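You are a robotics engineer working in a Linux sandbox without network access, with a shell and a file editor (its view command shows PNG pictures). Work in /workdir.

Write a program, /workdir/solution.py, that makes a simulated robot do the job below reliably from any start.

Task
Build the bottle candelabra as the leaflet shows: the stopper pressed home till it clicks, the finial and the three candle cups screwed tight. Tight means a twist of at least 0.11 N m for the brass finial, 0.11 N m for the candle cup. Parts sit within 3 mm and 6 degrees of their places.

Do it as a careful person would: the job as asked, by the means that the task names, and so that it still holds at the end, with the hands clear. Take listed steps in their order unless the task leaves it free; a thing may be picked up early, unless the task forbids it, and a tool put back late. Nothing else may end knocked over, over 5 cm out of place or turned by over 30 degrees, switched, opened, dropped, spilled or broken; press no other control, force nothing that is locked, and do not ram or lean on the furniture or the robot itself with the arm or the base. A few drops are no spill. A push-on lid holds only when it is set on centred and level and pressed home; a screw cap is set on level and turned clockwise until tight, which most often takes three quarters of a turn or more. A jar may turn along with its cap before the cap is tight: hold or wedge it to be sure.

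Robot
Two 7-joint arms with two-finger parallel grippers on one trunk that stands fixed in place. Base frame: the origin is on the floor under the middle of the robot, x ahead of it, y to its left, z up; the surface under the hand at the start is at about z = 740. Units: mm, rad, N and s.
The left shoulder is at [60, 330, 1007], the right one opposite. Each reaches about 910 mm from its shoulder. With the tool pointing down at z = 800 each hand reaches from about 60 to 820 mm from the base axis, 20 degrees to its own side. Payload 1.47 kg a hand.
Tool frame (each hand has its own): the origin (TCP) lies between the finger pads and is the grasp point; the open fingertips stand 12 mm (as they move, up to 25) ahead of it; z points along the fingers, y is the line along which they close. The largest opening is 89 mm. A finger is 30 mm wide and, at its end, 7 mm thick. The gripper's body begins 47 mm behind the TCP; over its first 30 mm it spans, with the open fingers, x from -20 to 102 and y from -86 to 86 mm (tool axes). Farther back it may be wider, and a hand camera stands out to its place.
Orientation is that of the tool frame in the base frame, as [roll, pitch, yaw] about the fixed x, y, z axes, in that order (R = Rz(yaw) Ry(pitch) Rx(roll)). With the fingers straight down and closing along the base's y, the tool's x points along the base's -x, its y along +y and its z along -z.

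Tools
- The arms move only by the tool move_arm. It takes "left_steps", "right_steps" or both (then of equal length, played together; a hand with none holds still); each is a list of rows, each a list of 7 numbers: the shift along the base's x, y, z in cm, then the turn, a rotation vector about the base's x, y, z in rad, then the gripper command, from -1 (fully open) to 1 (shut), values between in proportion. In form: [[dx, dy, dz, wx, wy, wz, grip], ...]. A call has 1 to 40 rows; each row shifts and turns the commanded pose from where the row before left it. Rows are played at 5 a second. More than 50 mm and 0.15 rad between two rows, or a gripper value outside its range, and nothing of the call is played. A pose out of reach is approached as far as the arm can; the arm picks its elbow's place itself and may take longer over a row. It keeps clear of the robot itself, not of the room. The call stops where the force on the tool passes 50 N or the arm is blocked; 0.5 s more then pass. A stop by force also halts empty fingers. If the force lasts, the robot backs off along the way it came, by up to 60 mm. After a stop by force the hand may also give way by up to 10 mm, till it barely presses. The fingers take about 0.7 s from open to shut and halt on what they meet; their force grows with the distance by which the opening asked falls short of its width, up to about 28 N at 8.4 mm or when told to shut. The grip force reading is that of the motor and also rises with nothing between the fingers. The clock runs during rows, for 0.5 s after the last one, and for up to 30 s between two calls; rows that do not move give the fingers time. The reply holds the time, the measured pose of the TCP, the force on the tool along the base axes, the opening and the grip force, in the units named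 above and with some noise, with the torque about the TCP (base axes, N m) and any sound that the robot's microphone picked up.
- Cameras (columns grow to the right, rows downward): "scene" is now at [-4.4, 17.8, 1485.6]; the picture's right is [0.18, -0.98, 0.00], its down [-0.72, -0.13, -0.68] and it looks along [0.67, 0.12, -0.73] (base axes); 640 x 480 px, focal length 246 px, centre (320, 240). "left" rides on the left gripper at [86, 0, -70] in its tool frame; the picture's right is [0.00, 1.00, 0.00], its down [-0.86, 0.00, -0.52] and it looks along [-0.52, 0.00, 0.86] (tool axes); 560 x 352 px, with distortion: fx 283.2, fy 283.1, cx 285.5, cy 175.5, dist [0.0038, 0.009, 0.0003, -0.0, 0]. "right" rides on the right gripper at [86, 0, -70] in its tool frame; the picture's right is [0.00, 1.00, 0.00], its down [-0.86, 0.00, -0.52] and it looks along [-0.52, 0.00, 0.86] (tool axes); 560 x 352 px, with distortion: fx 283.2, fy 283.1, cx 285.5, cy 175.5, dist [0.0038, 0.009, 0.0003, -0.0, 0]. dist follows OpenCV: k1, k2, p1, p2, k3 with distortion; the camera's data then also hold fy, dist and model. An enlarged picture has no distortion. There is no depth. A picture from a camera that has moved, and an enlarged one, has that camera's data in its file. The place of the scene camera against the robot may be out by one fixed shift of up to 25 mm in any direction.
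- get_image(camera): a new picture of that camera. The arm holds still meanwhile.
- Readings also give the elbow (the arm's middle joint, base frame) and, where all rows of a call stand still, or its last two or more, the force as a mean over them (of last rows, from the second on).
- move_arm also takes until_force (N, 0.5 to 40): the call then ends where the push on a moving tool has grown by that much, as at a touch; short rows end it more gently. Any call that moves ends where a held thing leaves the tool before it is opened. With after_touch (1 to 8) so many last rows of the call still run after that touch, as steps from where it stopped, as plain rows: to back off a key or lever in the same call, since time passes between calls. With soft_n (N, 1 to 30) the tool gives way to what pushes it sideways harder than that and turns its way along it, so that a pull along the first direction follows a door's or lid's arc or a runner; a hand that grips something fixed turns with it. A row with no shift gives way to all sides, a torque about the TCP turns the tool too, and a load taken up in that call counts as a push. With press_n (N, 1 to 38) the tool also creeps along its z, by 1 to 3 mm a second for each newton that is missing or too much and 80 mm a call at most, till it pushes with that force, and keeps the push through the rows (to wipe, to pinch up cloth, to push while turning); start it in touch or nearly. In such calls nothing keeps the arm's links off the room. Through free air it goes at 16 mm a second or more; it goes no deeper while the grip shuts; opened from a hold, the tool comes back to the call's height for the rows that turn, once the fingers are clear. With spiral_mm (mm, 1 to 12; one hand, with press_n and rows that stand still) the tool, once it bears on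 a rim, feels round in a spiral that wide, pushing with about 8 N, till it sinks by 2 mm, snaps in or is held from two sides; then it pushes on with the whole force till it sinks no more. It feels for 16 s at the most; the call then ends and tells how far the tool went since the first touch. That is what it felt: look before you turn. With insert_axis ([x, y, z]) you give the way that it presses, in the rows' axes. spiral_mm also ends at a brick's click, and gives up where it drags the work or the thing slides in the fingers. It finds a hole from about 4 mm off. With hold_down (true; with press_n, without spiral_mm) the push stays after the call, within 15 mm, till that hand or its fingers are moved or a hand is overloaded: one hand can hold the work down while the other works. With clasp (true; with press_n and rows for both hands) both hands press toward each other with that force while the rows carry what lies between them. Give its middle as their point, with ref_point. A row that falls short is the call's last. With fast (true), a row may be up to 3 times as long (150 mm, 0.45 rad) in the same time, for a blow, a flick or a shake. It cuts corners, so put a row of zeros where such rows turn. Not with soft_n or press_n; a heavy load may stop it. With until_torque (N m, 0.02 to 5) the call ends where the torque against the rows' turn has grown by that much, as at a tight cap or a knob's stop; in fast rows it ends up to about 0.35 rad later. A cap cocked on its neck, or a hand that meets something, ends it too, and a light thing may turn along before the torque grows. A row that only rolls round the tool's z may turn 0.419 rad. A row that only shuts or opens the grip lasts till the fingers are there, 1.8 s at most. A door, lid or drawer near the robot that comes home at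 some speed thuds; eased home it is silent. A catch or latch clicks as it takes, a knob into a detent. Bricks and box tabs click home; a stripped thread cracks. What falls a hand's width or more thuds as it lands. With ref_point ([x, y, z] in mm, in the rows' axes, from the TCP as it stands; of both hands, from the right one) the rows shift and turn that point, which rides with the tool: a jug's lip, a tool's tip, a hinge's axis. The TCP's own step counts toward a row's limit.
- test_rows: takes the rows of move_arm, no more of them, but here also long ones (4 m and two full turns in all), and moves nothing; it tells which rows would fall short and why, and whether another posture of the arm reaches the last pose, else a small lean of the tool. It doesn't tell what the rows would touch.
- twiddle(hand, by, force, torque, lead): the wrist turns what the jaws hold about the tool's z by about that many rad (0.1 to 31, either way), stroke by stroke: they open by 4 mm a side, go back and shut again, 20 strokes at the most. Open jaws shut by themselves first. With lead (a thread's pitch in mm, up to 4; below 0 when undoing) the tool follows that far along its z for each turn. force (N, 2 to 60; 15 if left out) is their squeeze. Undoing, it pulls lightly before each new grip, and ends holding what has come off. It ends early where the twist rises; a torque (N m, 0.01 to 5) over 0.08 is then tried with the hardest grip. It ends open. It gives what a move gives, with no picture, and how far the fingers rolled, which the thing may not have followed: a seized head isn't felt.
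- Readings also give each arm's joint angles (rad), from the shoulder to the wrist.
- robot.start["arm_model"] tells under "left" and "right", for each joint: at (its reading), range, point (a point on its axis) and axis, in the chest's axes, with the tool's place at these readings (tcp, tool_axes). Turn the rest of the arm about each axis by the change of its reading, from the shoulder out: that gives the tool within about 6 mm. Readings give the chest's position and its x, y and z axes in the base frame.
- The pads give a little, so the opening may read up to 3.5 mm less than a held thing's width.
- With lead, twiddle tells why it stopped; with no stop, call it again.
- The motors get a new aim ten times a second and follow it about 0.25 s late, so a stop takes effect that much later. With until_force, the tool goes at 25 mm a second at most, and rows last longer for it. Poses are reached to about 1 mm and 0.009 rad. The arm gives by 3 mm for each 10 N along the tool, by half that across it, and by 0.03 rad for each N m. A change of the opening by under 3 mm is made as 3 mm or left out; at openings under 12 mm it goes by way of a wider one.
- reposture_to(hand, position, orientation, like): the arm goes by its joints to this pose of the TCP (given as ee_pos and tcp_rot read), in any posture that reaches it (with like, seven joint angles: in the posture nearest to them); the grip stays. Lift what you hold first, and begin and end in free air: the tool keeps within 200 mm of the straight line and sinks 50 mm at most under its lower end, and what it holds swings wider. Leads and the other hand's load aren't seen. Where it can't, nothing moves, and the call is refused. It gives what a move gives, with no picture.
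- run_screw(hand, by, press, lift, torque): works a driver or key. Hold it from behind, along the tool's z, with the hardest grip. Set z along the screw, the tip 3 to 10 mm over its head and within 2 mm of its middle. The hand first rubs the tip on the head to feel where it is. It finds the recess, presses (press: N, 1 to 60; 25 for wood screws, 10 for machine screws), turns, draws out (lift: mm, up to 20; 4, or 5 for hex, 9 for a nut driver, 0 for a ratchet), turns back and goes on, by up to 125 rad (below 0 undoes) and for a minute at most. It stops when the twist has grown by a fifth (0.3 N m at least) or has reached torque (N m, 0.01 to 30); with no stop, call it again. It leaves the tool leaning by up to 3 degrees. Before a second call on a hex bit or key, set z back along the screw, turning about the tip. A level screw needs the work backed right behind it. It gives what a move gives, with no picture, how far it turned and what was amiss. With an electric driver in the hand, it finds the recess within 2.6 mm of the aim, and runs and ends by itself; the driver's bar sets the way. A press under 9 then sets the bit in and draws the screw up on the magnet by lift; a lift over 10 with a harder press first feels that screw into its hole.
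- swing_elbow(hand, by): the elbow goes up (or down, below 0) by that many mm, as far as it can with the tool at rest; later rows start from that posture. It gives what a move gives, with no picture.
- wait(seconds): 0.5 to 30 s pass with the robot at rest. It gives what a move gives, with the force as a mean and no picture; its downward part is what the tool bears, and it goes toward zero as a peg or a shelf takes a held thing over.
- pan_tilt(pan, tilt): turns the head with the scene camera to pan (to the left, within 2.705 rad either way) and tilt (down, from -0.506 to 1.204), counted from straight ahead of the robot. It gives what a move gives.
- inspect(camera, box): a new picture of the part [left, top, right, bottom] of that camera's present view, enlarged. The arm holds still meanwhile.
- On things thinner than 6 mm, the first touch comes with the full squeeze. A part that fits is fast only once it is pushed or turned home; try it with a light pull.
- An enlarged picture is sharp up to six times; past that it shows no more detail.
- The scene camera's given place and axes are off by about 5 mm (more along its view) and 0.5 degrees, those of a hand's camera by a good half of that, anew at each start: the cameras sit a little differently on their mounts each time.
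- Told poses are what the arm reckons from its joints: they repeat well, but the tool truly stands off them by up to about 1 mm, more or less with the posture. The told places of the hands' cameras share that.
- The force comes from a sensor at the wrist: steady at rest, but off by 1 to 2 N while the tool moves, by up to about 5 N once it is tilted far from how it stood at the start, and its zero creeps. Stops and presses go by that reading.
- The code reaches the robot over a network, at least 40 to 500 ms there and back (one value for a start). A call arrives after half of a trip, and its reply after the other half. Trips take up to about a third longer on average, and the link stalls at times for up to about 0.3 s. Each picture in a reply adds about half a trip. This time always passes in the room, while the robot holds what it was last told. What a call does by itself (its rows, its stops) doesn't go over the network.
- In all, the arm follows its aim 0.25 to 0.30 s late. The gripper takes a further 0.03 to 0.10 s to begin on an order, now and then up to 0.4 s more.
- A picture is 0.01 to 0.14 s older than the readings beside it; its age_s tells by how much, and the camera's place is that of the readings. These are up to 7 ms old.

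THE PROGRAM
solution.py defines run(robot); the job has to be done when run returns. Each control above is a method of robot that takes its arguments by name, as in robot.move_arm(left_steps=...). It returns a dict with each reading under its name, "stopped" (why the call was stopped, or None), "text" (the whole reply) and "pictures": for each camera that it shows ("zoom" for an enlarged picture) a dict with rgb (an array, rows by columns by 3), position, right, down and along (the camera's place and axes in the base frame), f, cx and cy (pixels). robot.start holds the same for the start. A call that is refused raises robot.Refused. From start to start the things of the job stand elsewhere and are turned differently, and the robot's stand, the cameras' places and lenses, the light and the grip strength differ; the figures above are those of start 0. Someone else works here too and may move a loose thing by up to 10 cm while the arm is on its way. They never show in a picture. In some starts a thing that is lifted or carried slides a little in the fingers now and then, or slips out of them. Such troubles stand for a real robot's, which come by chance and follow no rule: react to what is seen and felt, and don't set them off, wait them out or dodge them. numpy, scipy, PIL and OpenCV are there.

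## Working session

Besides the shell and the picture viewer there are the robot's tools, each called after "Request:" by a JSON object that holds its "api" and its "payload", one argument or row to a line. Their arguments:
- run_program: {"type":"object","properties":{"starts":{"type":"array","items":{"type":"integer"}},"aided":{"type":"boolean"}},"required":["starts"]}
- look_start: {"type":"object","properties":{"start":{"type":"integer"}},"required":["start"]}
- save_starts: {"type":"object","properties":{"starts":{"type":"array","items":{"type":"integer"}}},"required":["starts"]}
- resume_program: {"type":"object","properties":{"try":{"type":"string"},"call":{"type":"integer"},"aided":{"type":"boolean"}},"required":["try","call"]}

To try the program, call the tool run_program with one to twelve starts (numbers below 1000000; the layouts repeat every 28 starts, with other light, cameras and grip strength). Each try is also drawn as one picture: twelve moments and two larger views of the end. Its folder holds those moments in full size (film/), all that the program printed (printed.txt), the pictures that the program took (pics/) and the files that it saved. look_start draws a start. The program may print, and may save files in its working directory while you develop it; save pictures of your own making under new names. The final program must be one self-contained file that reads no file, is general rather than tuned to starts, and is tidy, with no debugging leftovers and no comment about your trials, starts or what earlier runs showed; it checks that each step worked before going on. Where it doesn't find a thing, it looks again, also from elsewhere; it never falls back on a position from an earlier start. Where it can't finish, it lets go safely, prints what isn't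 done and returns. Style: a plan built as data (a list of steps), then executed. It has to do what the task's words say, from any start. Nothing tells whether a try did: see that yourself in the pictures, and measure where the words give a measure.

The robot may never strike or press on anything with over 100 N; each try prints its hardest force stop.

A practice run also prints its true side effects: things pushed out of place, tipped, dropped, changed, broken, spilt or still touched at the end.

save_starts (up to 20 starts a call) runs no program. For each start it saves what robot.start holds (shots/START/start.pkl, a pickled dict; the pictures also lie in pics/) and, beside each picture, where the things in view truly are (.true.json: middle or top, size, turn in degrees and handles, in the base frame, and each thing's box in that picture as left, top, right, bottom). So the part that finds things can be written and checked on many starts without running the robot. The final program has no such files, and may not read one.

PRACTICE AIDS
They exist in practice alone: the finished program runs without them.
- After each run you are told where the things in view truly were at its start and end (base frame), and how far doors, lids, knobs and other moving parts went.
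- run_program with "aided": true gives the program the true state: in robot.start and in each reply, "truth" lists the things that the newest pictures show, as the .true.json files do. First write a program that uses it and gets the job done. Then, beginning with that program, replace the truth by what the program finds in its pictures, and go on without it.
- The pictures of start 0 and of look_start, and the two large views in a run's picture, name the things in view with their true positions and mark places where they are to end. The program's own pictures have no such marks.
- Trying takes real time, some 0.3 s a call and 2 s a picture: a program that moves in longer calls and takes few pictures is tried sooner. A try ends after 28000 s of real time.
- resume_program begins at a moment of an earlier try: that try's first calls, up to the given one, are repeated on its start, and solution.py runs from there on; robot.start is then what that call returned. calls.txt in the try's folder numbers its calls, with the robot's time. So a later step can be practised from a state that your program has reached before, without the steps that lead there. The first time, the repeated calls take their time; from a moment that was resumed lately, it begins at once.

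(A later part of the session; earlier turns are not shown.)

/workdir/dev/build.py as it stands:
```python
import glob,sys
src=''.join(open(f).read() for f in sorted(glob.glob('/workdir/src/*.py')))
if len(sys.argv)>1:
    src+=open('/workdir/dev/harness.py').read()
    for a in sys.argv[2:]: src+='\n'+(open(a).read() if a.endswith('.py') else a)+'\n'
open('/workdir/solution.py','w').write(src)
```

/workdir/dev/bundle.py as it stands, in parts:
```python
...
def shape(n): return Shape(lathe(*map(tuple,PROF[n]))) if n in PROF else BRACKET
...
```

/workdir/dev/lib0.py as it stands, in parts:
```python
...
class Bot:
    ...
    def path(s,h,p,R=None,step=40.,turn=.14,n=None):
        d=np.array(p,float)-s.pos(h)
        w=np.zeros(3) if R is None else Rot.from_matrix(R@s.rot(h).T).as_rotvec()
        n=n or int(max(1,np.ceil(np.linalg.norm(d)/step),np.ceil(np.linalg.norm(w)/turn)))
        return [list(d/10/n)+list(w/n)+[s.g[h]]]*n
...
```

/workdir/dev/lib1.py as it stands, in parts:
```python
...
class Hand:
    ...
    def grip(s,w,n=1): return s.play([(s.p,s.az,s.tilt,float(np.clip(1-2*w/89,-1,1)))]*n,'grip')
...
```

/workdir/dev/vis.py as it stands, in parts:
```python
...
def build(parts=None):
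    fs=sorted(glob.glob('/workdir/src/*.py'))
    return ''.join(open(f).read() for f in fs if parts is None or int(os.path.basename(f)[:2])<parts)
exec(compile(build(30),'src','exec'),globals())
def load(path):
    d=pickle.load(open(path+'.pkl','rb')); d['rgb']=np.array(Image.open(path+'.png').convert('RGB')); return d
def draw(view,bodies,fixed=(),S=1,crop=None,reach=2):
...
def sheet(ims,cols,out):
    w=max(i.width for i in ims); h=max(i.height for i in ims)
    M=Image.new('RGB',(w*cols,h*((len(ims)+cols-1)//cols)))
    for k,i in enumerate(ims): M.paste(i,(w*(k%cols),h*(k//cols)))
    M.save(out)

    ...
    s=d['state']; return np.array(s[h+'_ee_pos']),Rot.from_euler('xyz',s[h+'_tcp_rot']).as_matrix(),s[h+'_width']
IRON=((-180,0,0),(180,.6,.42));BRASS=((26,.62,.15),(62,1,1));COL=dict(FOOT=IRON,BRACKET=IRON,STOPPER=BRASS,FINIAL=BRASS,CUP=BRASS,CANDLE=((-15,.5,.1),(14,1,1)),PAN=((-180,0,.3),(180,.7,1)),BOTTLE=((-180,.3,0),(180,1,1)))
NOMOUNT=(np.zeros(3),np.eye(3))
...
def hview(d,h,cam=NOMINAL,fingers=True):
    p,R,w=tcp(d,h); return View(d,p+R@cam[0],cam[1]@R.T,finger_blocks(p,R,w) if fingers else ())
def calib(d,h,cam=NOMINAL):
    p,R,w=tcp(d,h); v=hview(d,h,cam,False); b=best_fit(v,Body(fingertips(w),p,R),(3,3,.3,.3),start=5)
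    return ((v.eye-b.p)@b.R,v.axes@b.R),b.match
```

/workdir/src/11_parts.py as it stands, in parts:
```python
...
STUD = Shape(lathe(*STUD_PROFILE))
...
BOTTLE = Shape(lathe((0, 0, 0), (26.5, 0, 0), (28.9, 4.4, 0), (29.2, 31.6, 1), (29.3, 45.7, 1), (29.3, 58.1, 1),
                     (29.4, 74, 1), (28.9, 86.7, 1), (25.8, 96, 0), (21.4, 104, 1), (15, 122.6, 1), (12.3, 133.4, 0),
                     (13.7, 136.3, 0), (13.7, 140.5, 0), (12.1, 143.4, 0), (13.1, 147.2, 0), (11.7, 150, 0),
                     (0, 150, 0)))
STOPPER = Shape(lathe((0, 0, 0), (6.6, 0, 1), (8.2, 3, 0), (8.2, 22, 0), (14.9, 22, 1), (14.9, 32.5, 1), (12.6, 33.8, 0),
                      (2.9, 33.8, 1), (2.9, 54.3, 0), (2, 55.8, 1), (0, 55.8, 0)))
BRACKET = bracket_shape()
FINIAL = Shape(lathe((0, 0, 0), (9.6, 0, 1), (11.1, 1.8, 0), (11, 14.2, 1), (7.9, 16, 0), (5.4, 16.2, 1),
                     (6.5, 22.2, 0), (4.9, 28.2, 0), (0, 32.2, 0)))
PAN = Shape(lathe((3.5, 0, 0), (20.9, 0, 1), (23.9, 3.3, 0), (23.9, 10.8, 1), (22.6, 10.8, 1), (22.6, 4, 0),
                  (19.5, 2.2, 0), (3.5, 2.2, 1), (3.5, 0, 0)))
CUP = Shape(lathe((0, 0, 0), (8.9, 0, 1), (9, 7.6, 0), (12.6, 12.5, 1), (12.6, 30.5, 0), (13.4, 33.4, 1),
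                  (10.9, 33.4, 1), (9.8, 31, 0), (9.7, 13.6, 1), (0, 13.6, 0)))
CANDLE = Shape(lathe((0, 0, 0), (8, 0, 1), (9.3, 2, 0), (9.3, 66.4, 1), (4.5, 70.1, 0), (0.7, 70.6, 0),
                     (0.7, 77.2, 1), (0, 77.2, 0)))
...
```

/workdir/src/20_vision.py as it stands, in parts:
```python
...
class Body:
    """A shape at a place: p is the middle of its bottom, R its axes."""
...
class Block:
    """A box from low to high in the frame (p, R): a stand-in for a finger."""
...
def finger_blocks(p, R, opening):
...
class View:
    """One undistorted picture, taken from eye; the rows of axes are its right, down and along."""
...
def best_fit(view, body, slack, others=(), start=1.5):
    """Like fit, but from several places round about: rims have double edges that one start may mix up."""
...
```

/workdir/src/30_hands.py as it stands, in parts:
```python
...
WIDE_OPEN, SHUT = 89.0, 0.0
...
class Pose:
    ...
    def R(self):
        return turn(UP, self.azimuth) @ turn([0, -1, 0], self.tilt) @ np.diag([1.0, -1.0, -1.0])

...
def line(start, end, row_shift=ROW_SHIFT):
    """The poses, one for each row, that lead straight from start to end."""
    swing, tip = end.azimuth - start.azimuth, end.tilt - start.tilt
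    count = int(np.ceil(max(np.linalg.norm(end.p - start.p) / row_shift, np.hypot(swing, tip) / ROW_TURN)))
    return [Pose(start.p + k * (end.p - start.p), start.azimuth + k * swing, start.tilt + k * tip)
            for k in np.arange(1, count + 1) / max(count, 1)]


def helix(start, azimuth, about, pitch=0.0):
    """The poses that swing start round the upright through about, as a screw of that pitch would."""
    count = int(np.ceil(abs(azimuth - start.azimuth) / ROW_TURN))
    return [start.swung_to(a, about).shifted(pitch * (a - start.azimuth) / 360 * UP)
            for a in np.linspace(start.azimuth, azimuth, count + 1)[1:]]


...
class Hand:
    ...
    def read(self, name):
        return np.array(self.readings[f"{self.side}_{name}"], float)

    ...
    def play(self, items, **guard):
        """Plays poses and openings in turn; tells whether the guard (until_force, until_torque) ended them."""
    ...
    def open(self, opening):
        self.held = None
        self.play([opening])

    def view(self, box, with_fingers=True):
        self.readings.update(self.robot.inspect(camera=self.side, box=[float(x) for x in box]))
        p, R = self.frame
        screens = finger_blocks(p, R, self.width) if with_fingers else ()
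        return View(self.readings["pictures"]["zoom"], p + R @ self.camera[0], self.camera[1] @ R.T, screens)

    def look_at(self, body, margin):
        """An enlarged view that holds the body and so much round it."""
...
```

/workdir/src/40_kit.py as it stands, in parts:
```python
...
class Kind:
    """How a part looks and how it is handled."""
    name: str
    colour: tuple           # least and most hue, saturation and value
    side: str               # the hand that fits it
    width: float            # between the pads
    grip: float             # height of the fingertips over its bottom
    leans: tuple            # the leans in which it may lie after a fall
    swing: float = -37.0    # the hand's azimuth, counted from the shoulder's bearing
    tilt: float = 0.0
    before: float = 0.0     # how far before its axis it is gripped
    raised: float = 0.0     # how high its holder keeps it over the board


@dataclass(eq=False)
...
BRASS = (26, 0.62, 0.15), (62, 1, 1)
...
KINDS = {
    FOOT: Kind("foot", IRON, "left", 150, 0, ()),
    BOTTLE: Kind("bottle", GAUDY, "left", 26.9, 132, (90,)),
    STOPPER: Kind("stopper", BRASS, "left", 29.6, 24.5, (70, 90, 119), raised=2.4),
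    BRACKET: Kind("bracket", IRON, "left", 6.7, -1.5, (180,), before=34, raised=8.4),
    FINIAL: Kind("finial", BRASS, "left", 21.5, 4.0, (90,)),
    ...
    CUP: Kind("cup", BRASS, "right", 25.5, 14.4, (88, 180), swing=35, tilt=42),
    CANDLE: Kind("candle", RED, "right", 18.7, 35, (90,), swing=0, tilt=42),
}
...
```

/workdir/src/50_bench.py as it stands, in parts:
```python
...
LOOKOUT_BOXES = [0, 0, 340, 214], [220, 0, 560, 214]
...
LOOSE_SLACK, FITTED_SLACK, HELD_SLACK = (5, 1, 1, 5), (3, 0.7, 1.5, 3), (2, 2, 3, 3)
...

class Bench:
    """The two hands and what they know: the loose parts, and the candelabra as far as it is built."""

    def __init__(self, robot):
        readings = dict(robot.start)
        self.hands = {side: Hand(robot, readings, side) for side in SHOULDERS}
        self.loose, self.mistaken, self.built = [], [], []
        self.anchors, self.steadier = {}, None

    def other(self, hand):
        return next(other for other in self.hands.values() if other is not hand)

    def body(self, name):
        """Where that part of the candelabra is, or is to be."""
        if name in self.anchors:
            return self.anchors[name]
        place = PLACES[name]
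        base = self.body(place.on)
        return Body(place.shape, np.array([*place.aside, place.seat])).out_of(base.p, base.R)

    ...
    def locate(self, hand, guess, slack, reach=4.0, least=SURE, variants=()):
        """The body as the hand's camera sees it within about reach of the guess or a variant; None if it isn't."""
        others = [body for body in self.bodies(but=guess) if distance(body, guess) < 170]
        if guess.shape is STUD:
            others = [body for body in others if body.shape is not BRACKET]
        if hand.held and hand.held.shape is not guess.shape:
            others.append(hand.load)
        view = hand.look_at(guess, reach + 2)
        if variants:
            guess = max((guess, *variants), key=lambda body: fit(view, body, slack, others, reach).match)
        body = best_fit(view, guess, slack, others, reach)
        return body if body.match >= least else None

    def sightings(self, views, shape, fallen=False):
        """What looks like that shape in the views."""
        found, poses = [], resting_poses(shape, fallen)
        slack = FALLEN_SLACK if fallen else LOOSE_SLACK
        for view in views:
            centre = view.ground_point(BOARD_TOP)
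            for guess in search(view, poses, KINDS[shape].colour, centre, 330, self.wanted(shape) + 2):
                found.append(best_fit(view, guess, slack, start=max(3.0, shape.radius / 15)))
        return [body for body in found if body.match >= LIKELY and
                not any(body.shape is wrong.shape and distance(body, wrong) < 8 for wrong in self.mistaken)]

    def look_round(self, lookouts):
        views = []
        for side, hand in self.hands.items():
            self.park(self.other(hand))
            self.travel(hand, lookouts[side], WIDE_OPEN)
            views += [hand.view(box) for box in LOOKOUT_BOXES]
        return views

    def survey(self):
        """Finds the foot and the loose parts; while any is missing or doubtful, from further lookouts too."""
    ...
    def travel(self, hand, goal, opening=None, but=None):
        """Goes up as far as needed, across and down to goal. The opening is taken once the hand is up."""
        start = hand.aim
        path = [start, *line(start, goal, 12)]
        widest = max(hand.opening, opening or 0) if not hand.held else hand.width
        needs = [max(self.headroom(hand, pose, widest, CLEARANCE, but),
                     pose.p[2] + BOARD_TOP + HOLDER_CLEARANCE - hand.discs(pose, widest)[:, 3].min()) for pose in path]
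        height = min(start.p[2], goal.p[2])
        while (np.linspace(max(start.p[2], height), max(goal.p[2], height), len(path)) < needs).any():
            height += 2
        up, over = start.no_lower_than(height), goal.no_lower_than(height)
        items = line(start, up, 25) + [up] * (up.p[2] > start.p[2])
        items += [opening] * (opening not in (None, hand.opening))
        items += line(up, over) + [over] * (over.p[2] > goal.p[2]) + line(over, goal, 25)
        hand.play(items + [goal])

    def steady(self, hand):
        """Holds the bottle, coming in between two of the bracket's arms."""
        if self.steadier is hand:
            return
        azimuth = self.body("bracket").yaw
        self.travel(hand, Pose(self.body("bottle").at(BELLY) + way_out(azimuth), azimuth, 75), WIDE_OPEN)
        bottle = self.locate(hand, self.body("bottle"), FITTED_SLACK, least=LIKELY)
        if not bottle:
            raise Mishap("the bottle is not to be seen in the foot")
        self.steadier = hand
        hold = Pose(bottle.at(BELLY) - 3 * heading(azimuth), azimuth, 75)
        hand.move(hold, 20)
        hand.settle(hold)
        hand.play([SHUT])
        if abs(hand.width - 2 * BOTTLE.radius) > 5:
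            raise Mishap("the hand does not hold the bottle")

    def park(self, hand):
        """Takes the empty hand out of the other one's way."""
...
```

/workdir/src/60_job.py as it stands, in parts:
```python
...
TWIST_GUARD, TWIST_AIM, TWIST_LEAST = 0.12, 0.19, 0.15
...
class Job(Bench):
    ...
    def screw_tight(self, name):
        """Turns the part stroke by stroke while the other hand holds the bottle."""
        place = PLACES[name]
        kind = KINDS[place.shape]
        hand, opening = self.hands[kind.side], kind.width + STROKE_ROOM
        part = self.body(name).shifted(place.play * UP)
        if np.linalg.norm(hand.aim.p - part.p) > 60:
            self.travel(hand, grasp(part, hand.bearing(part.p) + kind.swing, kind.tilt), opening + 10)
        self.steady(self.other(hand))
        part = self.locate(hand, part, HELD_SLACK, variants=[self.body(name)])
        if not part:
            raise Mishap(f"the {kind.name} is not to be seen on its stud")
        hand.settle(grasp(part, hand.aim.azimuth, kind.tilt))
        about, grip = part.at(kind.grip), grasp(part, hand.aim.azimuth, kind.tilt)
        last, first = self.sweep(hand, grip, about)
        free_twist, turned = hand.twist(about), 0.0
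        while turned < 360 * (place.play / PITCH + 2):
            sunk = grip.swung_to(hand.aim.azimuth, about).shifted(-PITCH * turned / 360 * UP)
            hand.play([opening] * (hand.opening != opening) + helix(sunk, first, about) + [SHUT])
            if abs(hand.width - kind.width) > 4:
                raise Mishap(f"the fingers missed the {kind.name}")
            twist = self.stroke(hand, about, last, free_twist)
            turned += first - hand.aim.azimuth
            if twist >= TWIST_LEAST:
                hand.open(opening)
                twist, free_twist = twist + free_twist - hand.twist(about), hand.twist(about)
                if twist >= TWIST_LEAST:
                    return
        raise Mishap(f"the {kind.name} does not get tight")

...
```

```bash
cd /workdir && python3 - <<'E'
p='src/50_bench.py'; s=open(p).read()
a=s.index("        items = line(start, up, 25)"); b=s.index("    def steady(")
s=s[:a]+'''        rise, sink = line(start, up, 25), line(over, goal, 25)
        jaws = [] if opening in (None, hand.opening) else [opening]
        hand.play(rise + rise[-1:] + jaws + line(up, over) + [over] + sink + sink[-1:])

'''+s[b:]
s=s.replace('''        views = []
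        for side, hand in self.hands.items():
            self.park(self.other(hand))
            self.travel(hand, lookouts[side], WIDE_OPEN)
            views += [hand.view(box) for box in LOOKOUT_BOXES]
        return views
''','''        for side, hand in self.hands.items():
            self.travel(hand, lookouts[side], WIDE_OPEN)
        return [hand.view(box) for hand in self.hands.values() for box in LOOKOUT_BOXES]
''')
open(p,'w').write(s)
p='src/60_job.py'; s=open(p).read()
s=s.replace("hand.play([opening] * (hand.opening != opening) + helix(sunk, first, about) + [SHUT])","hand.play([opening, *helix(sunk, first, about), SHUT])")
open(p,'w').write(s)
E
python3 dev/build.py dev && time python3 dev/mock1.py && grep -c . /tmp/mock/log.txt && grep "==\|MISHAP\|Error" /tmp/mock/log.txt | cut -c1-100; grep -v "SURVEY\|^      " /tmp/mock/log.txt | sed -E 's/ e=\[[^]]*\]//; s/ F=.* w=/ w=/; s/ d=\[.*//' | head -75
```

```text
REACH left [679.  73. 978.] 717 ['travel', 'play', 'call', 'move_arm']
REACH left [676.  74. 984.] 720 ['travel', 'play', 'call', 'move_arm']
REACH left [673.  75. 989.] 721 ['travel', 'play', 'call', 'move_arm']
REACH left [670.  76. 995.] 720 ['travel', 'play', 'call', 'move_arm']
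REACH left [ 666.   78. 1001.] 717 ['travel', 'play', 'call', 'move_arm']
The candelabra is built.
time 1070.7000000000598
431
== 0 calibrate the hand cameras (call 0, t 0)
== 1 find the foot and the parts (call 4, t 3)
== 2 set the bottle into the foot (call 10, t 15)
== 3 set the stopper into the bottle (call 24, t 36)
== 4 press the stopper home (call 37, t 56)
== 5 set the bracket on the stopper (call 43, t 62)
== 6 start the finial on its thread (call 56, t 84)
== 7 screw the finial tight (call 77, t 118)
== 8 square the bracket for the pans (call 96, t 262)
== 9 set pan 1 on its stud (call 98, t 269)
== 10 set pan 2 on its stud (call 112, t 295)
== 11 set pan 3 on its stud (call 125, t 315)
== 12 start cup 1 on its thread (call 138, t 335)
== 13 screw cup 1 tight (call 159, t 366)
== 14 start cup 2 on its thread (call 216, t 558)
== 15 screw cup 2 tight (call 240, t 600)
== 16 start cup 3 on its thread (call 283, t 774)
== 17 screw cup 3 tight (call 307, t 815)
== 18 square the bracket for the candles (call 350, t 990)
== 19 stand candle 1 in its cup (call 352, t 993)
== 20 stand candle 2 in its cup (call 368, t 1020)
== 21 stand candle 3 in its cup (call 381, t 1043)
== 22 check the candelabra and go clear (call 394, t 1065)
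== 0 calibrate the hand cameras (call 0, t 0)
#1 [1] calibrate l1 p=[428.0 176.1 1007.0] az=-179.9 t=0.0 w=89.0   
#3 [3] calibrate r1 p=[401.5 -229.8 1100.6] az=179.6 t=0.1 w=89.0   
== 1 find the foot and the parts (call 4, t 3)
#5 [9] travel l25 p=[485.0 230.0 1030.0] az=0.0 t=42.0 w=89.0   
#6 [15] travel r25 p=[485.0 -130.0 1030.0] az=-0.0 t=42.0 w=89.0   
== 2 set the bottle into the foot (call 10, t 15)
#11 [17] travel r7 p=[420.0 -340.0 1040.0] az=-0.0 t=42.0 w=89.0   
#12 [21] travel l11 p=[710.0 210.0 955.1] az=-47.5 t=0.0 w=50.9   
   L1 pick_up BOTTLE m=0.90 p=[710.0 210.0 748.6]
#14 [24] descend l11 p=[710.0 210.0 905.1] az=-47.5 t=0.0 w=50.9   
   L2 pick_up BOTTLE m=0.90 p=[710.0 210.0 748.6]
#16 [25] pick_up l1 p=[710.0 210.0 905.1] az=-47.5 t=0.0 w=26.9   
#17 [28] travel l7 p=[668.8 97.6 952.2] az=-59.6 t=0.0 w=26.9   
   L3 line_up BOTTLE m=0.90 p=[668.8 97.6 795.7]
   L4 line_up FOOT m=0.90 p=[685.0 70.0 748.6]
#20 [29] line_up l2 p=[685.0 70.0 952.2] az=-59.6 t=0.0 w=26.9   
#21 [30] settle l1 p=[685.0 70.0 943.7] az=-59.6 t=0.0 w=26.9   
#22 [35] descend l19 p=[685.0 70.0 915.5] az=-59.6 t=0.0 w=26.9   
#23 [36] set_on l1 p=[685.0 70.0 915.5] az=-59.6 t=0.0 w=50.9   
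   L5 set_on BOTTLE m=0.90 p=[685.0 70.0 759.0]
== 3 set the stopper into the bottle (call 24, t 36)
#25 [41] travel l14 p=[575.0 205.0 849.9] az=-65.6 t=0.0 w=53.599999999999994   
   L6 pick_up STOPPER m=0.90 p=[575.0 205.0 751.0]
#27 [44] descend l10 p=[575.0 205.0 799.9] az=-65.6 t=0.0 w=53.599999999999994   
   L7 pick_up STOPPER m=0.90 p=[575.0 205.0 751.0]
#29 [45] pick_up l1 p=[575.0 205.0 799.9] az=-65.6 t=0.0 w=29.6   
#30 [48] travel l9 p=[668.8 97.6 969.9] az=-59.6 t=0.0 w=29.6   
   L8 line_up STOPPER m=0.90 p=[668.8 97.6 921.0]
   L9 line_up BOTTLE m=0.90 p=[685.0 70.0 759.0]
#33 [49] line_up l2 p=[685.0 70.0 969.9] az=-59.6 t=0.0 w=29.6   
#34 [50] settle l1 p=[685.0 70.0 961.4] az=-59.6 t=0.0 w=29.6   
#35 [55] descend l17 p=[685.0 70.0 937.4] az=-59.6 t=0.0 w=29.6   
#36 [56] set_on l1 p=[685.0 70.0 937.4] az=-59.6 t=0.0 w=53.599999999999994   
   L10 set_on STOPPER m=0.90 p=[685.0 70.0 888.5]
== 4 press the stopper home (call 37, t 56)
#38 [58] travel l3 p=[685.0 70.0 955.1] az=-59.6 t=0.0 w=50.0  heard: snap 
   L11 press_home STOPPER m=0.90 p=[685.0 70.0 888.5]
#40 [59] press_home l1 p=[685.0 70.0 955.1] az=-59.6 t=0.0 w=13.000000000000002  heard: snap 
#41 [60] settle l1 p=[685.0 70.0 952.1] az=-59.6 t=0.0 w=13.000000000000002  heard: snap 
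#42 [61] press_home l2 p=[685.0 70.0 949.1] az=-59.6 t=0.0 w=13.000000000000002  heard: snap 
#43 [62] press_home l1 p=[685.0 70.0 955.1] az=-59.6 t=0.0 w=13.000000000000002  heard: snap 
== 5 set the bracket on the stopper (call 43, t 62)
#44 [68] travel l19 p=[628.0 344.4 830.0] az=-60.0 t=0.0 w=30.7   
   L12 pick_up BRACKET m=0.90 p=[645.0 315.0 757.0]
#46 [71] descend l11 p=[628.0 344.4 780.0] az=-60.0 t=0.0 w=30.7   
   L13 pick_up BRACKET m=0.90 p=[645.0 315.0 757.0]
#48 [73] pick_up l1 p=[628.0 344.4 780.0] az=-60.0 t=0.0 w=6.7   
#49 [76] travel l11 p=[652.0 127.1 977.8] az=-60.0 t=0.0 w=6.7   
   L14 line_up BRACKET m=0.90 p=[669.0 97.7 954.8]
   L15 line_up STOPPER m=0.90 p=[685.0 70.0 887.0]
#52 [77] line_up l2 p=[668.0 99.4 977.8] az=-60.0 t=0.0 w=6.7   
#53 [78] settle l1 p=[668.0 99.4 969.3] az=-60.0 t=0.0 w=6.7   
#54 [83] descend l18 p=[668.0 99.4 943.8] az=-60.0 t=0.0 w=6.7   
#55 [84] set_on l1 p=[668.0 99.4 943.8] az=-60.0 t=0.0 w=30.7   
   L16 set_on BRACKET m=0.90 p=[685.0 70.0 920.8]
== 6 start the finial on its thread (call 56, t 84)
#57 [89] travel l16 p=[570.0 135.0 827.2] az=-57.9 t=0.0 w=45.5   
   L17 pick_up FINIAL m=0.90 p=[570.0 135.0 748.6]
#59 [92] descend l10 p=[570.0 135.0 777.2] az=-57.9 t=0.0 w=45.5   
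   L18 pick_up FINIAL m=0.90 p=[570.0 135.0 748.6]
#61 [93] pick_up l1 p=[570.0 135.0 777.2] az=-57.9 t=0.0 w=21.5   
#62 [98] travel l16 p=[668.8 97.6 983.4] az=-59.6 t=0.0 w=21.5   
#63 [102] travel r13 p=[560.0 70.0 849.0] az=0.0 t=75.0 w=89.0   
   L19 steady BOTTLE m=0.90 p=[685.0 70.0 759.0]
#65 [104] steady r7 p=[682.0 70.0 814.0] az=0.0 t=75.0 w=89.0   
#66 [105] steady r1 p=[682.0 70.0 814.0] az=0.0 t=75.0 w=58   
   L20 line_up FINIAL m=0.90 p=[668.8 97.6 954.8]
   L21 line_up STOPPER m=0.90 p=[685.0 70.0 887.0]
#69 [107] line_up l2 p=[685.0 70.0 983.4] az=-59.6 t=0.0 w=21.5   
#70 [108] settle l1 p=[685.0 70.0 974.9] az=-59.6 t=0.0 w=21.5   
#71 [109] descend l3 p=[685.0 70.0 971.4] az=-59.6 t=0.0 w=21.5   
#72 [110] thread_catches l1 p=[685.0 70.0 970.4] az=-59.6 t=0.0 w=21.5   
#73 [114] thread_catches l16 p=[685.0 70.0 970.1] az=-177.6 t=0.0 w=21.5   
#74 [115] thread_catches l2 p=[685.0 70.0 974.1] az=-177.6 t=0.0 w=21.5   
real	0m14.402s
user	0m14.230s
sys	0m0.372s
```

```bash
cd /workdir && python3 - <<'E'
p='src/60_job.py'; s=open(p).read()
s=s.replace('''                if twist >= TWIST_LEAST:
                    return
''','''                if twist >= TWIST_LEAST:
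                    hand.play(helix(hand.aim, grip.azimuth, about))
                    return
''')
open(p,'w').write(s)
p='dev/vis.py'; s=open(p).read()
s=s.replace("exec(compile(build(30),'src','exec'),globals())","exec(compile(build(),'src','exec'),globals())")
s=s.replace("IRON=((-180,0,0),(180,.6,.42));BRASS=((26,.62,.15),(62,1,1));","")
s+='''
def undump(t): return t and Body(globals()[t[0]],*t[1:])
NAME={globals()[k]:k for k in 'FOOT BOTTLE STOPPER BRACKET FINIAL PAN CUP CANDLE STUD'.split()}
def lview(run,k):
    d=load(f'/workdir/runs/{run}/L/{k}'); p,R=d['frame']; c=d['camera']
    return d,View(d,p+R@c[0],c[1]@R.T,finger_blocks(p,R,d['width']))
def show(run,ks,out='/tmp/m.png',cols=3,S=1):
    ims=[]
    for k in ks:
        r,k=k if isinstance(k,tuple) else (run,k)
        d,v=lview(r,k); I=draw(v,[undump(d['fit'])],[undump(o) for o in d['others']],S=S) if 'fit' in d else draw(v,[],S=S)
        ImageDraw.Draw(I).text((4,4),f"{r} {k} {d.get('who','')} {d['fit'][3]:.2f}" if 'fit' in d else f'{r} {k}',fill=(255,255,0)); ims.append(I)
    sheet(ims,cols,out)
def bench():
    b=Bench.__new__(Bench); b.loose,b.mistaken,b.built,b.anchors,b.steadier=[],[],[],{},None; return b
'''
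open(p,'w').write(s)
E
cat > /tmp/t.py <<'E'
import sys,time; sys.path.insert(0,'/workdir/dev')
from vis import *
for st in (0,3,5,8):
    r=f'/workdir/runs/022_start{st}/'; b=bench(); t=time.time()
    cam={h:calib(load(r+'f0_'+h),h)[0] for h in('left','right')}
    n=[0]
    def lr(l): n[0]+=1; return [hview(load(r+f's{k}_{h}'),h,cam[h]) for h in cam for k in(0,1)]
    b.look_round=lr; b.survey()
    print(st,n,round(time.time()-t),'foot',b.body('foot').p,' '.join(f"{NAME[x.shape][:3]}{x.match:.2f}({x.p[0]:.0f},{x.p[1]:.0f},{x.p[2]:.0f},l{x.lean:.0f})" for x in b.loose))
E
python3 /tmp/t.py
```

```text
0 [1] 22 foot [685.43  69.27 748.6 ] BOT0.95(710,206,748,l0) STO0.94(575,204,751,l1) BRA0.92(645,314,756,l0) FIN0.90(570,131,749,l0) PAN1.00(575,-145,749,l0) PAN0.98(575,-67,749,l0) PAN0.85(574,-222,748,l0) CUP1.00(647,-146,749,l0) CUP1.00(647,-216,748,l0) CUP0.99(647,-77,749,l0) CAN0.77(724,-147,749,l0) CAN0.76(724,-82,749,l0) CAN0.76(724,-211,748,l0)
3 [1] 25 foot [685.35  68.99 748.6 ] BOT0.96(710,208,748,l0) STO0.85(575,205,750,l0) BRA0.90(645,315,756,l0) FIN0.90(570,133,749,l0) PAN1.00(575,-144,749,l0) PAN0.99(575,-66,749,l0) PAN0.88(575,-222,749,l0) CUP0.99(647,-216,749,l0) CUP0.98(647,-76,749,l0) CUP0.98(647,-146,749,l0) CAN0.78(725,-81,749,l0) CAN0.78(725,-211,749,l0) CAN0.77(725,-146,748,l0)
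5 [1] 27 foot [686.02  70.58 748.6 ] BOT0.98(711,211,749,l0) STO0.86(576,206,751,l0) BRA0.90(645,315,757,l0) FIN0.92(571,136,749,l0) PAN1.00(576,-64,749,l0) PAN0.99(576,-143,749,l0) PAN0.85(575,-220,749,l0) CUP1.00(647,-214,749,l0) CUP0.98(647,-145,749,l0) CUP0.96(647,-75,749,l0) CAN0.82(725,-210,748,l0) CAN0.81(726,-80,748,l0) CAN0.77(726,-145,748,l0)
8 [1] 31 foot [684.71  70.72 748.6 ] BOT0.92(710,207,748,l0) STO0.89(574,205,750,l1) BRA0.93(644,315,756,l0) FIN0.83(570,133,748,l0) PAN0.95(574,-144,751,l0) PAN0.89(574,-67,765,l178) PAN0.79(573,-221,758,l168) CUP0.99(645,-216,748,l0) CUP0.98(646,-77,749,l0) CUP0.98(645,-146,749,l0) CAN0.78(723,-82,748,l0) CAN0.77(722,-147,748,l0) CAN0.73(722,-212,748,l1)
```

```bash
cd /workdir && python3 - <<'E'
p='src/40_kit.py'; s=open(p).read()
s=s.replace('''    raised: float = 0.0     # how high its holder keeps it over the board
''','''    raised: float = 0.0     # how high its holder keeps it over the board
    sunk: float = 0.0       # how much of it the holder hides
''').replace("(70, 90, 119), raised=2.4)","(70, 90, 119), raised=2.4, sunk=21)").replace("35, (90,), swing=0, tilt=42)","35, (90,), swing=0, tilt=42, sunk=15)")
open(p,'w').write(s)
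p='src/50_bench.py'; s=open(p).read()
s=s.replace('''class Bench:''','''def holder(part):
    """What may hide the lower end of a part that stands ready."""
    sunk = KINDS[part.shape].sunk
    return [Block(part.p, np.eye(3), (-20, -20, -5), (20, 20, sunk))] if sunk and part.lean < 10 else []


class Bench:''')
s=s.replace("found.append(best_fit(view, guess, slack, start=max(3.0, shape.radius / 15)))","body = best_fit(view, guess, slack, holder(guess), start=max(3.0, shape.radius / 15))\n                found.append(replace(body, match=body.match - 0.12 * fallen))")
s=s.replace('''        view = hand.look_at(guess, reach + 2)
''','''        if slack is LOOSE_SLACK:
            others += holder(guess)
        view = hand.look_at(guess, reach + 2)
''')
open(p,'w').write(s)
E
python3 /tmp/t.py; python3 dev/build.py dev && python3 dev/mock1.py
```

```text
0 [1] 25 foot [685.43  69.27 748.6 ] BOT0.95(710,206,748,l0) STO0.94(576,204,749,l0) BRA0.92(645,314,756,l0) FIN0.90(570,131,749,l0) PAN1.00(575,-145,749,l0) PAN0.98(575,-67,749,l0) PAN0.85(574,-222,748,l0) CUP1.00(647,-146,749,l0) CUP1.00(647,-216,748,l0) CUP0.99(647,-77,749,l0) CAN0.97(723,-82,748,l0) CAN0.95(723,-211,748,l0) CAN0.95(724,-147,748,l0)
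3 [1] 24 foot [685.35  68.99 748.6 ] BOT0.96(710,208,748,l0) STO0.93(575,205,749,l0) BRA0.90(645,315,756,l0) FIN0.90(570,133,749,l0) PAN1.00(575,-144,749,l0) PAN0.99(575,-66,749,l0) PAN0.88(575,-222,749,l0) CUP0.99(647,-216,749,l0) CUP0.98(647,-76,749,l0) CUP0.98(647,-146,749,l0) CAN0.97(725,-81,749,l0) CAN0.95(725,-211,749,l0) CAN0.92(725,-146,749,l0)
5 [1] 24 foot [686.02  70.58 748.6 ] BOT0.98(711,211,749,l0) STO0.98(576,206,751,l0) BRA0.90(645,315,757,l0) FIN0.92(571,136,749,l0) PAN1.00(576,-64,749,l0) PAN0.99(576,-143,749,l0) PAN0.85(575,-220,749,l0) CUP1.00(647,-214,749,l0) CUP0.98(647,-145,749,l0) CUP0.96(647,-75,749,l0) CAN0.98(725,-210,748,l0) CAN0.97(725,-80,748,l0) CAN0.95(725,-145,749,l0)
8 [1] 27 foot [684.71  70.72 748.6 ] BOT0.92(710,207,748,l0) STO0.98(575,205,748,l0) BRA0.93(644,315,756,l0) FIN0.83(570,133,748,l0) PAN0.95(574,-144,751,l0) PAN0.88(575,-66,748,l0) PAN0.69(574,-222,748,l0) CUP0.99(645,-216,748,l0) CUP0.98(646,-77,749,l0) CUP0.98(645,-146,749,l0) CAN0.95(722,-147,748,l0) CAN0.95(723,-82,748,l0) CAN0.92(722,-212,748,l0)
REACH left [679.  73. 978.] 717 ['travel', 'play', 'call', 'move_arm']
REACH left [676.  74. 984.] 720 ['travel', 'play', 'call', 'move_arm']
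REACH left [673.  75. 989.] 721 ['travel', 'play', 'call', 'move_arm']
REACH left [670.  76. 995.] 720 ['travel', 'play', 'call', 'move_arm']
REACH left [ 666.   78. 1001.] 717 ['travel', 'play', 'call', 'move_arm']
The candelabra is built.
time 1075.90000000006
```

```bash
cd /workdir && sed -i 's/hand.play(helix(hand.aim, grip.azimuth, about))/hand.play(helix(hand.aim, hand.bearing(about) + min(kind.swing, 0), about))/' src/60_job.py && python3 dev/build.py dev "DEV['stop_after']=13" && python3 dev/mock1.py
```

```text
time 560.4999999999931
```

Request:
{"api": "run_program", "payload": {
  "starts": [0,2,3,4],
  "aided": true
}}

```text
start 0: the program ran to its end; ended at 401 s after 164 calls; force stops 0; side effects: candle bottle is still touched; picture: runs/023_start0/film.png
truly, at the start (base frame, mm): small banded bottle middle [710.0, 210.0, 824.0], turned 0.0 degrees; three-armed bracket middle [663.0, 315.0, 775.0], turned -90.0 degrees; drip pan middle [575.0, -65.0, 754.0], turned 0.0 degrees; short red candle middle [725.0, -80.0, 784.0], turned 0.0 degrees; drip pan middle [575.0, -143.0, 754.0], turned 0.0 degrees; short red candle middle [725.0, -145.0, 784.0], turned 0.0 degrees; drip pan middle [575.0, -221.0, 754.0], turned 0.0 degrees; short red candle middle [725.0, -210.0, 784.0], turned 0.0 degrees; brass stopper middle [575.0, 205.0, 779.0], turned 0.0 degrees; brass finial middle [570.0, 135.0, 765.0], turned 0.0 degrees; candle cup middle [647.0, -75.0, 765.0], turned 0.0 degrees; candle cup middle [647.0, -145.0, 765.0], turned 0.0 degrees; candle cup middle [647.0, -215.0, 765.0], turned 0.0 degrees; tea towel middle [677.0, -489.0, 761.0], its own corners [[565.0, -495.0, 741.0], [656.0, -537.0, 741.0], [805.0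, -512.0, 741.0], [662.0, -516.0, 799.0]], 20% lying open; work board middle [650.0, 70.0, 756.0], turned -90.0 degrees; iron foot middle [685.0, 70.0, 766.0], turned -90.0 degrees
truly, at the end (base frame, mm): small banded bottle middle [686.0, 69.0, 834.0], turned -13.0 degrees; three-armed bracket middle [704.0, 69.0, 939.0], turned -91.0 degrees; drip pan middle [575.0, -65.0, 754.0], turned 0.0 degrees; short red candle middle [725.0, -80.0, 784.0], turned 0.0 degrees; drip pan middle [575.0, -143.0, 754.0], turned 0.0 degrees; short red candle middle [725.0, -145.0, 784.0], turned 0.0 degrees; drip pan middle [575.0, -221.0, 754.0], turned 0.0 degrees; short red candle middle [725.0, -210.0, 784.0], turned 0.0 degrees; brass stopper middle [686.0, 69.0, 915.0], turned 5.0 degrees; brass finial middle [686.0, 69.0, 953.0], turned 174.0 degrees; candle cup middle [647.0, -75.0, 765.0], turned 0.0 degrees; candle cup middle [647.0, -145.0, 765.0], turned 0.0 degrees; candle cup middle [647.0, -215.0, 765.0], turned 0.0 degrees; iron foot middle [685.0, 70.0, 766.0], turned -90.0 degrees; work board middle [650.0, 70.0, 756.0], turned -90.0 degrees; green fabric paint middle [930.0, -120.0, 779.0], turned -90.0 degrees
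Trying to screw the finial tight: the fingers missed the finial.
Going clear: the left hand did not get there: out of reach.
Going clear: the left hand did not get there: out of reach.
Going clear: the left hand did not get there: out of reach.
Trying to screw the finial tight: the fingers missed the finial.
Going clear: the left hand did not get there: out of reach.
Going clear: the left hand did not get there: out of reach.
Going clear: the left hand did not get there: out of reach.
Trying to screw the finial tight: the fingers missed the finial.
Going clear: the left hand did not get there: out of reach.
Going clear: the left hand did not get there: out of reach.
Going clear: the left hand did not get there: out of reach.
Not done: screw the finial tight; square the bracket for the pans; set pan 1 on its stud; set pan 2 on its stud; set pan 3 on its stud; start cup 1 on its thread; screw cup 1 tight; start cup 2 on its thread; screw cup 2 tight; start cup 3 on its thread; screw cup 3 tight; square the bracket for the candles; stand candle 1 in its cup; stand candle 2 in its cup; stand candle 3 in its cup; check the candelabra and go clear.

start 2: the program ran to its end; ended at 340 s after 156 calls; force stops 0; side effects: candle bottle is still touched; picture: runs/023_start2/film.png
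truly, at the start (base frame, mm): small banded bottle middle [710.0, 210.0, 824.0], turned 0.0 degrees; three-armed bracket middle [663.0, 315.0, 775.0], turned -90.0 degrees; drip pan middle [575.0, -65.0, 754.0], turned 0.0 degrees; short red candle middle [725.0, -80.0, 784.0], turned 0.0 degrees; drip pan middle [575.0, -143.0, 754.0], turned 0.0 degrees; short red candle middle [725.0, -145.0, 784.0], turned 0.0 degrees; drip pan middle [575.0, -221.0, 754.0], turned 0.0 degrees; short red candle middle [725.0, -210.0, 784.0], turned 0.0 degrees; brass stopper middle [575.0, 205.0, 779.0], turned 0.0 degrees; brass finial middle [570.0, 135.0, 765.0], turned 0.0 degrees; candle cup middle [647.0, -75.0, 765.0], turned 0.0 degrees; candle cup middle [647.0, -145.0, 765.0], turned 0.0 degrees; candle cup middle [647.0, -215.0, 765.0], turned 0.0 degrees; work board middle [650.0, 70.0, 756.0], turned -90.0 degrees; iron foot middle [685.0, 70.0, 766.0], turned -90.0 degrees
truly, at the end (base frame, mm): small banded bottle middle [685.0, 71.0, 834.0], turned -12.0 degrees; three-armed bracket middle [703.0, 71.0, 939.0], turned -90.0 degrees; drip pan middle [575.0, -65.0, 754.0], turned 0.0 degrees; short red candle middle [725.0, -80.0, 784.0], turned 0.0 degrees; drip pan middle [575.0, -143.0, 754.0], turned 0.0 degrees; short red candle middle [725.0, -145.0, 784.0], turned 0.0 degrees; drip pan middle [575.0, -221.0, 754.0], turned 0.0 degrees; short red candle middle [725.0, -210.0, 784.0], turned 0.0 degrees; brass stopper middle [685.0, 71.0, 915.0], turned 6.0 degrees; brass finial middle [685.0, 71.0, 953.0], turned 176.0 degrees; candle cup middle [647.0, -75.0, 765.0], turned 0.0 degrees; candle cup middle [647.0, -145.0, 765.0], turned 0.0 degrees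; candle cup middle [647.0, -215.0, 765.0], turned 0.0 degrees; iron foot middle [685.0, 70.0, 766.0], turned -90.0 degrees; work board middle [650.0, 70.0, 756.0], turned -90.0 degrees; green fabric paint middle [930.0, -120.0, 779.0], turned -90.0 degrees
Trying to screw the finial tight: the fingers missed the finial.
Going clear: the left hand did not get there: out of reach.
Going clear: the left hand did not get there: out of reach.
Going clear: the left hand did not get there: out of reach.
Trying to screw the finial tight: the fingers missed the finial.
Going clear: the left hand did not get there: out of reach.
Going clear: the left hand did not get there: out of reach.
Going clear: the left hand did not get there: out of reach.
Trying to screw the finial tight: the fingers missed the finial.
Going clear: the left hand did not get there: out of reach.
Going clear: the left hand did not get there: out of reach.
Going clear: the left hand did not get there: out of reach.
Not done: screw the finial tight; square the bracket for the pans; set pan 1 on its stud; set pan 2 on its stud; set pan 3 on its stud; start cup 1 on its thread; screw cup 1 tight; start cup 2 on its thread; screw cup 2 tight; start cup 3 on its thread; screw cup 3 tight; square the bracket for the candles; stand candle 1 in its cup; stand candle 2 in its cup; stand candle 3 in its cup; check the candelabra and go clear.

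start 3: the program ran to its end; ended at 355 s after 161 calls; force stops 0; side effects: candle bottle is still touched; picture: runs/023_start3/film.png
truly, at the start (base frame, mm): small banded bottle middle [710.0, 210.0, 824.0], turned 0.0 degrees; three-armed bracket middle [663.0, 315.0, 775.0], turned -90.0 degrees; drip pan middle [575.0, -65.0, 754.0], turned 0.0 degrees; short red candle middle [725.0, -80.0, 784.0], turned 0.0 degrees; drip pan middle [575.0, -143.0, 754.0], turned 0.0 degrees; short red candle middle [725.0, -145.0, 784.0], turned 0.0 degrees; drip pan middle [575.0, -221.0, 754.0], turned 0.0 degrees; short red candle middle [725.0, -210.0, 784.0], turned 0.0 degrees; brass stopper middle [575.0, 205.0, 779.0], turned 0.0 degrees; brass finial middle [570.0, 135.0, 765.0], turned 0.0 degrees; candle cup middle [647.0, -75.0, 765.0], turned 0.0 degrees; candle cup middle [647.0, -145.0, 765.0], turned 0.0 degrees; candle cup middle [647.0, -215.0, 765.0], turned 0.0 degrees; work board middle [650.0, 70.0, 756.0], turned -90.0 degrees; iron foot middle [685.0, 70.0, 766.0], turned -90.0 degrees
truly, at the end (base frame, mm): small banded bottle middle [685.0, 68.0, 834.0], turned -13.0 degrees; three-armed bracket middle [703.0, 68.0, 939.0], turned -91.0 degrees; drip pan middle [575.0, -65.0, 754.0], turned 0.0 degrees; short red candle middle [725.0, -80.0, 784.0], turned 0.0 degrees; drip pan middle [575.0, -143.0, 754.0], turned 0.0 degrees; short red candle middle [725.0, -145.0, 784.0], turned 0.0 degrees; drip pan middle [575.0, -221.0, 754.0], turned 0.0 degrees; short red candle middle [725.0, -210.0, 784.0], turned 0.0 degrees; brass stopper middle [685.0, 68.0, 915.0], turned -25.0 degrees; brass finial middle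 [685.0, 68.0, 953.0], turned 174.0 degrees; candle cup middle [647.0, -75.0, 765.0], turned 0.0 degrees; candle cup middle [647.0, -145.0, 765.0], turned 0.0 degrees; candle cup middle [647.0, -215.0, 765.0], turned 0.0 degrees; iron foot middle [685.0, 69.0, 766.0], turned -90.0 degrees; work board middle [650.0, 70.0, 756.0], turned -90.0 degrees; green fabric paint middle [930.0, -120.0, 779.0], turned -90.0 degrees
Trying to screw the finial tight: the fingers missed the finial.
Going clear: the left hand did not get there: out of reach.
Going clear: the left hand did not get there: out of reach.
Going clear: the left hand did not get there: out of reach.
Trying to screw the finial tight: the fingers missed the finial.
Going clear: the left hand did not get there: out of reach.
Going clear: the left hand did not get there: out of reach.
Going clear: the left hand did not get there: out of reach.
Trying to screw the finial tight: the fingers missed the finial.
Going clear: the left hand did not get there: out of reach.
Going clear: the left hand did not get there: out of reach.
Going clear: the left hand did not get there: out of reach.
Not done: screw the finial tight; square the bracket for the pans; set pan 1 on its stud; set pan 2 on its stud; set pan 3 on its stud; start cup 1 on its thread; screw cup 1 tight; start cup 2 on its thread; screw cup 2 tight; start cup 3 on its thread; screw cup 3 tight; square the bracket for the candles; stand candle 1 in its cup; stand candle 2 in its cup; stand candle 3 in its cup; check the candelabra and go clear.

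start 4: the program ran to its end; ended at 338 s after 156 calls; force stops 0; side effects: candle bottle is still touched; picture: runs/023_start4/film.png
truly, at the start (base frame, mm): small banded bottle middle [710.0, 210.0, 824.0], turned 0.0 degrees; three-armed bracket middle [663.0, 315.0, 775.0], turned -90.0 degrees; drip pan middle [575.0, -65.0, 754.0], turned 0.0 degrees; short red candle middle [725.0, -80.0, 784.0], turned 0.0 degrees; drip pan middle [575.0, -143.0, 754.0], turned 0.0 degrees; short red candle middle [725.0, -145.0, 784.0], turned 0.0 degrees; drip pan middle [575.0, -221.0, 754.0], turned 0.0 degrees; short red candle middle [725.0, -210.0, 784.0], turned 0.0 degrees; brass stopper middle [575.0, 205.0, 779.0], turned 0.0 degrees; brass finial middle [570.0, 135.0, 765.0], turned 0.0 degrees; candle cup middle [647.0, -75.0, 765.0], turned 0.0 degrees; candle cup middle [647.0, -145.0, 765.0], turned 0.0 degrees; candle cup middle [647.0, -215.0, 765.0], turned 0.0 degrees; work board middle [650.0, 70.0, 756.0], turned -90.0 degrees; iron foot middle [685.0, 70.0, 766.0], turned -90.0 degrees
truly, at the end (base frame, mm): small banded bottle middle [686.0, 69.0, 834.0], turned -13.0 degrees; three-armed bracket middle [703.0, 68.0, 939.0], turned -90.0 degrees; drip pan middle [575.0, -65.0, 754.0], turned 0.0 degrees; short red candle middle [725.0, -80.0, 784.0], turned 0.0 degrees; drip pan middle [575.0, -143.0, 754.0], turned 0.0 degrees; short red candle middle [725.0, -145.0, 784.0], turned 0.0 degrees; drip pan middle [575.0, -221.0, 754.0], turned 0.0 degrees; short red candle middle [725.0, -210.0, 784.0], turned 0.0 degrees; brass stopper middle [686.0, 69.0, 915.0], turned 5.0 degrees; brass finial middle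 [686.0, 69.0, 953.0], turned -112.0 degrees; candle cup middle [647.0, -75.0, 765.0], turned 0.0 degrees; candle cup middle [647.0, -145.0, 765.0], turned 0.0 degrees; candle cup middle [647.0, -215.0, 765.0], turned 0.0 degrees; iron foot middle [685.0, 70.0, 766.0], turned -90.0 degrees; work board middle [650.0, 70.0, 756.0], turned -90.0 degrees; green fabric paint middle [930.0, -120.0, 779.0], turned -90.0 degrees
Trying to screw the finial tight: the fingers missed the finial.
Going clear: the left hand did not get there: out of reach.
Going clear: the left hand did not get there: out of reach.
Going clear: the left hand did not get there: out of reach.
Trying to screw the finial tight: the fingers missed the finial.
Going clear: the left hand did not get there: out of reach.
Going clear: the left hand did not get there: out of reach.
Going clear: the left hand did not get there: out of reach.
Trying to screw the finial tight: the fingers missed the finial.
Going clear: the left hand did not get there: out of reach.
Going clear: the left hand did not get there: out of reach.
Going clear: the left hand did not get there: out of reach.
Not done: screw the finial tight; square the bracket for the pans; set pan 1 on its stud; set pan 2 on its stud; set pan 3 on its stud; start cup 1 on its thread; screw cup 1 tight; start cup 2 on its thread; screw cup 2 tight; start cup 3 on its thread; screw cup 3 tight; square the bracket for the candles; stand candle 1 in its cup; stand candle 2 in its cup; stand candle 3 in its cup; check the candelabra and go clear.
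```

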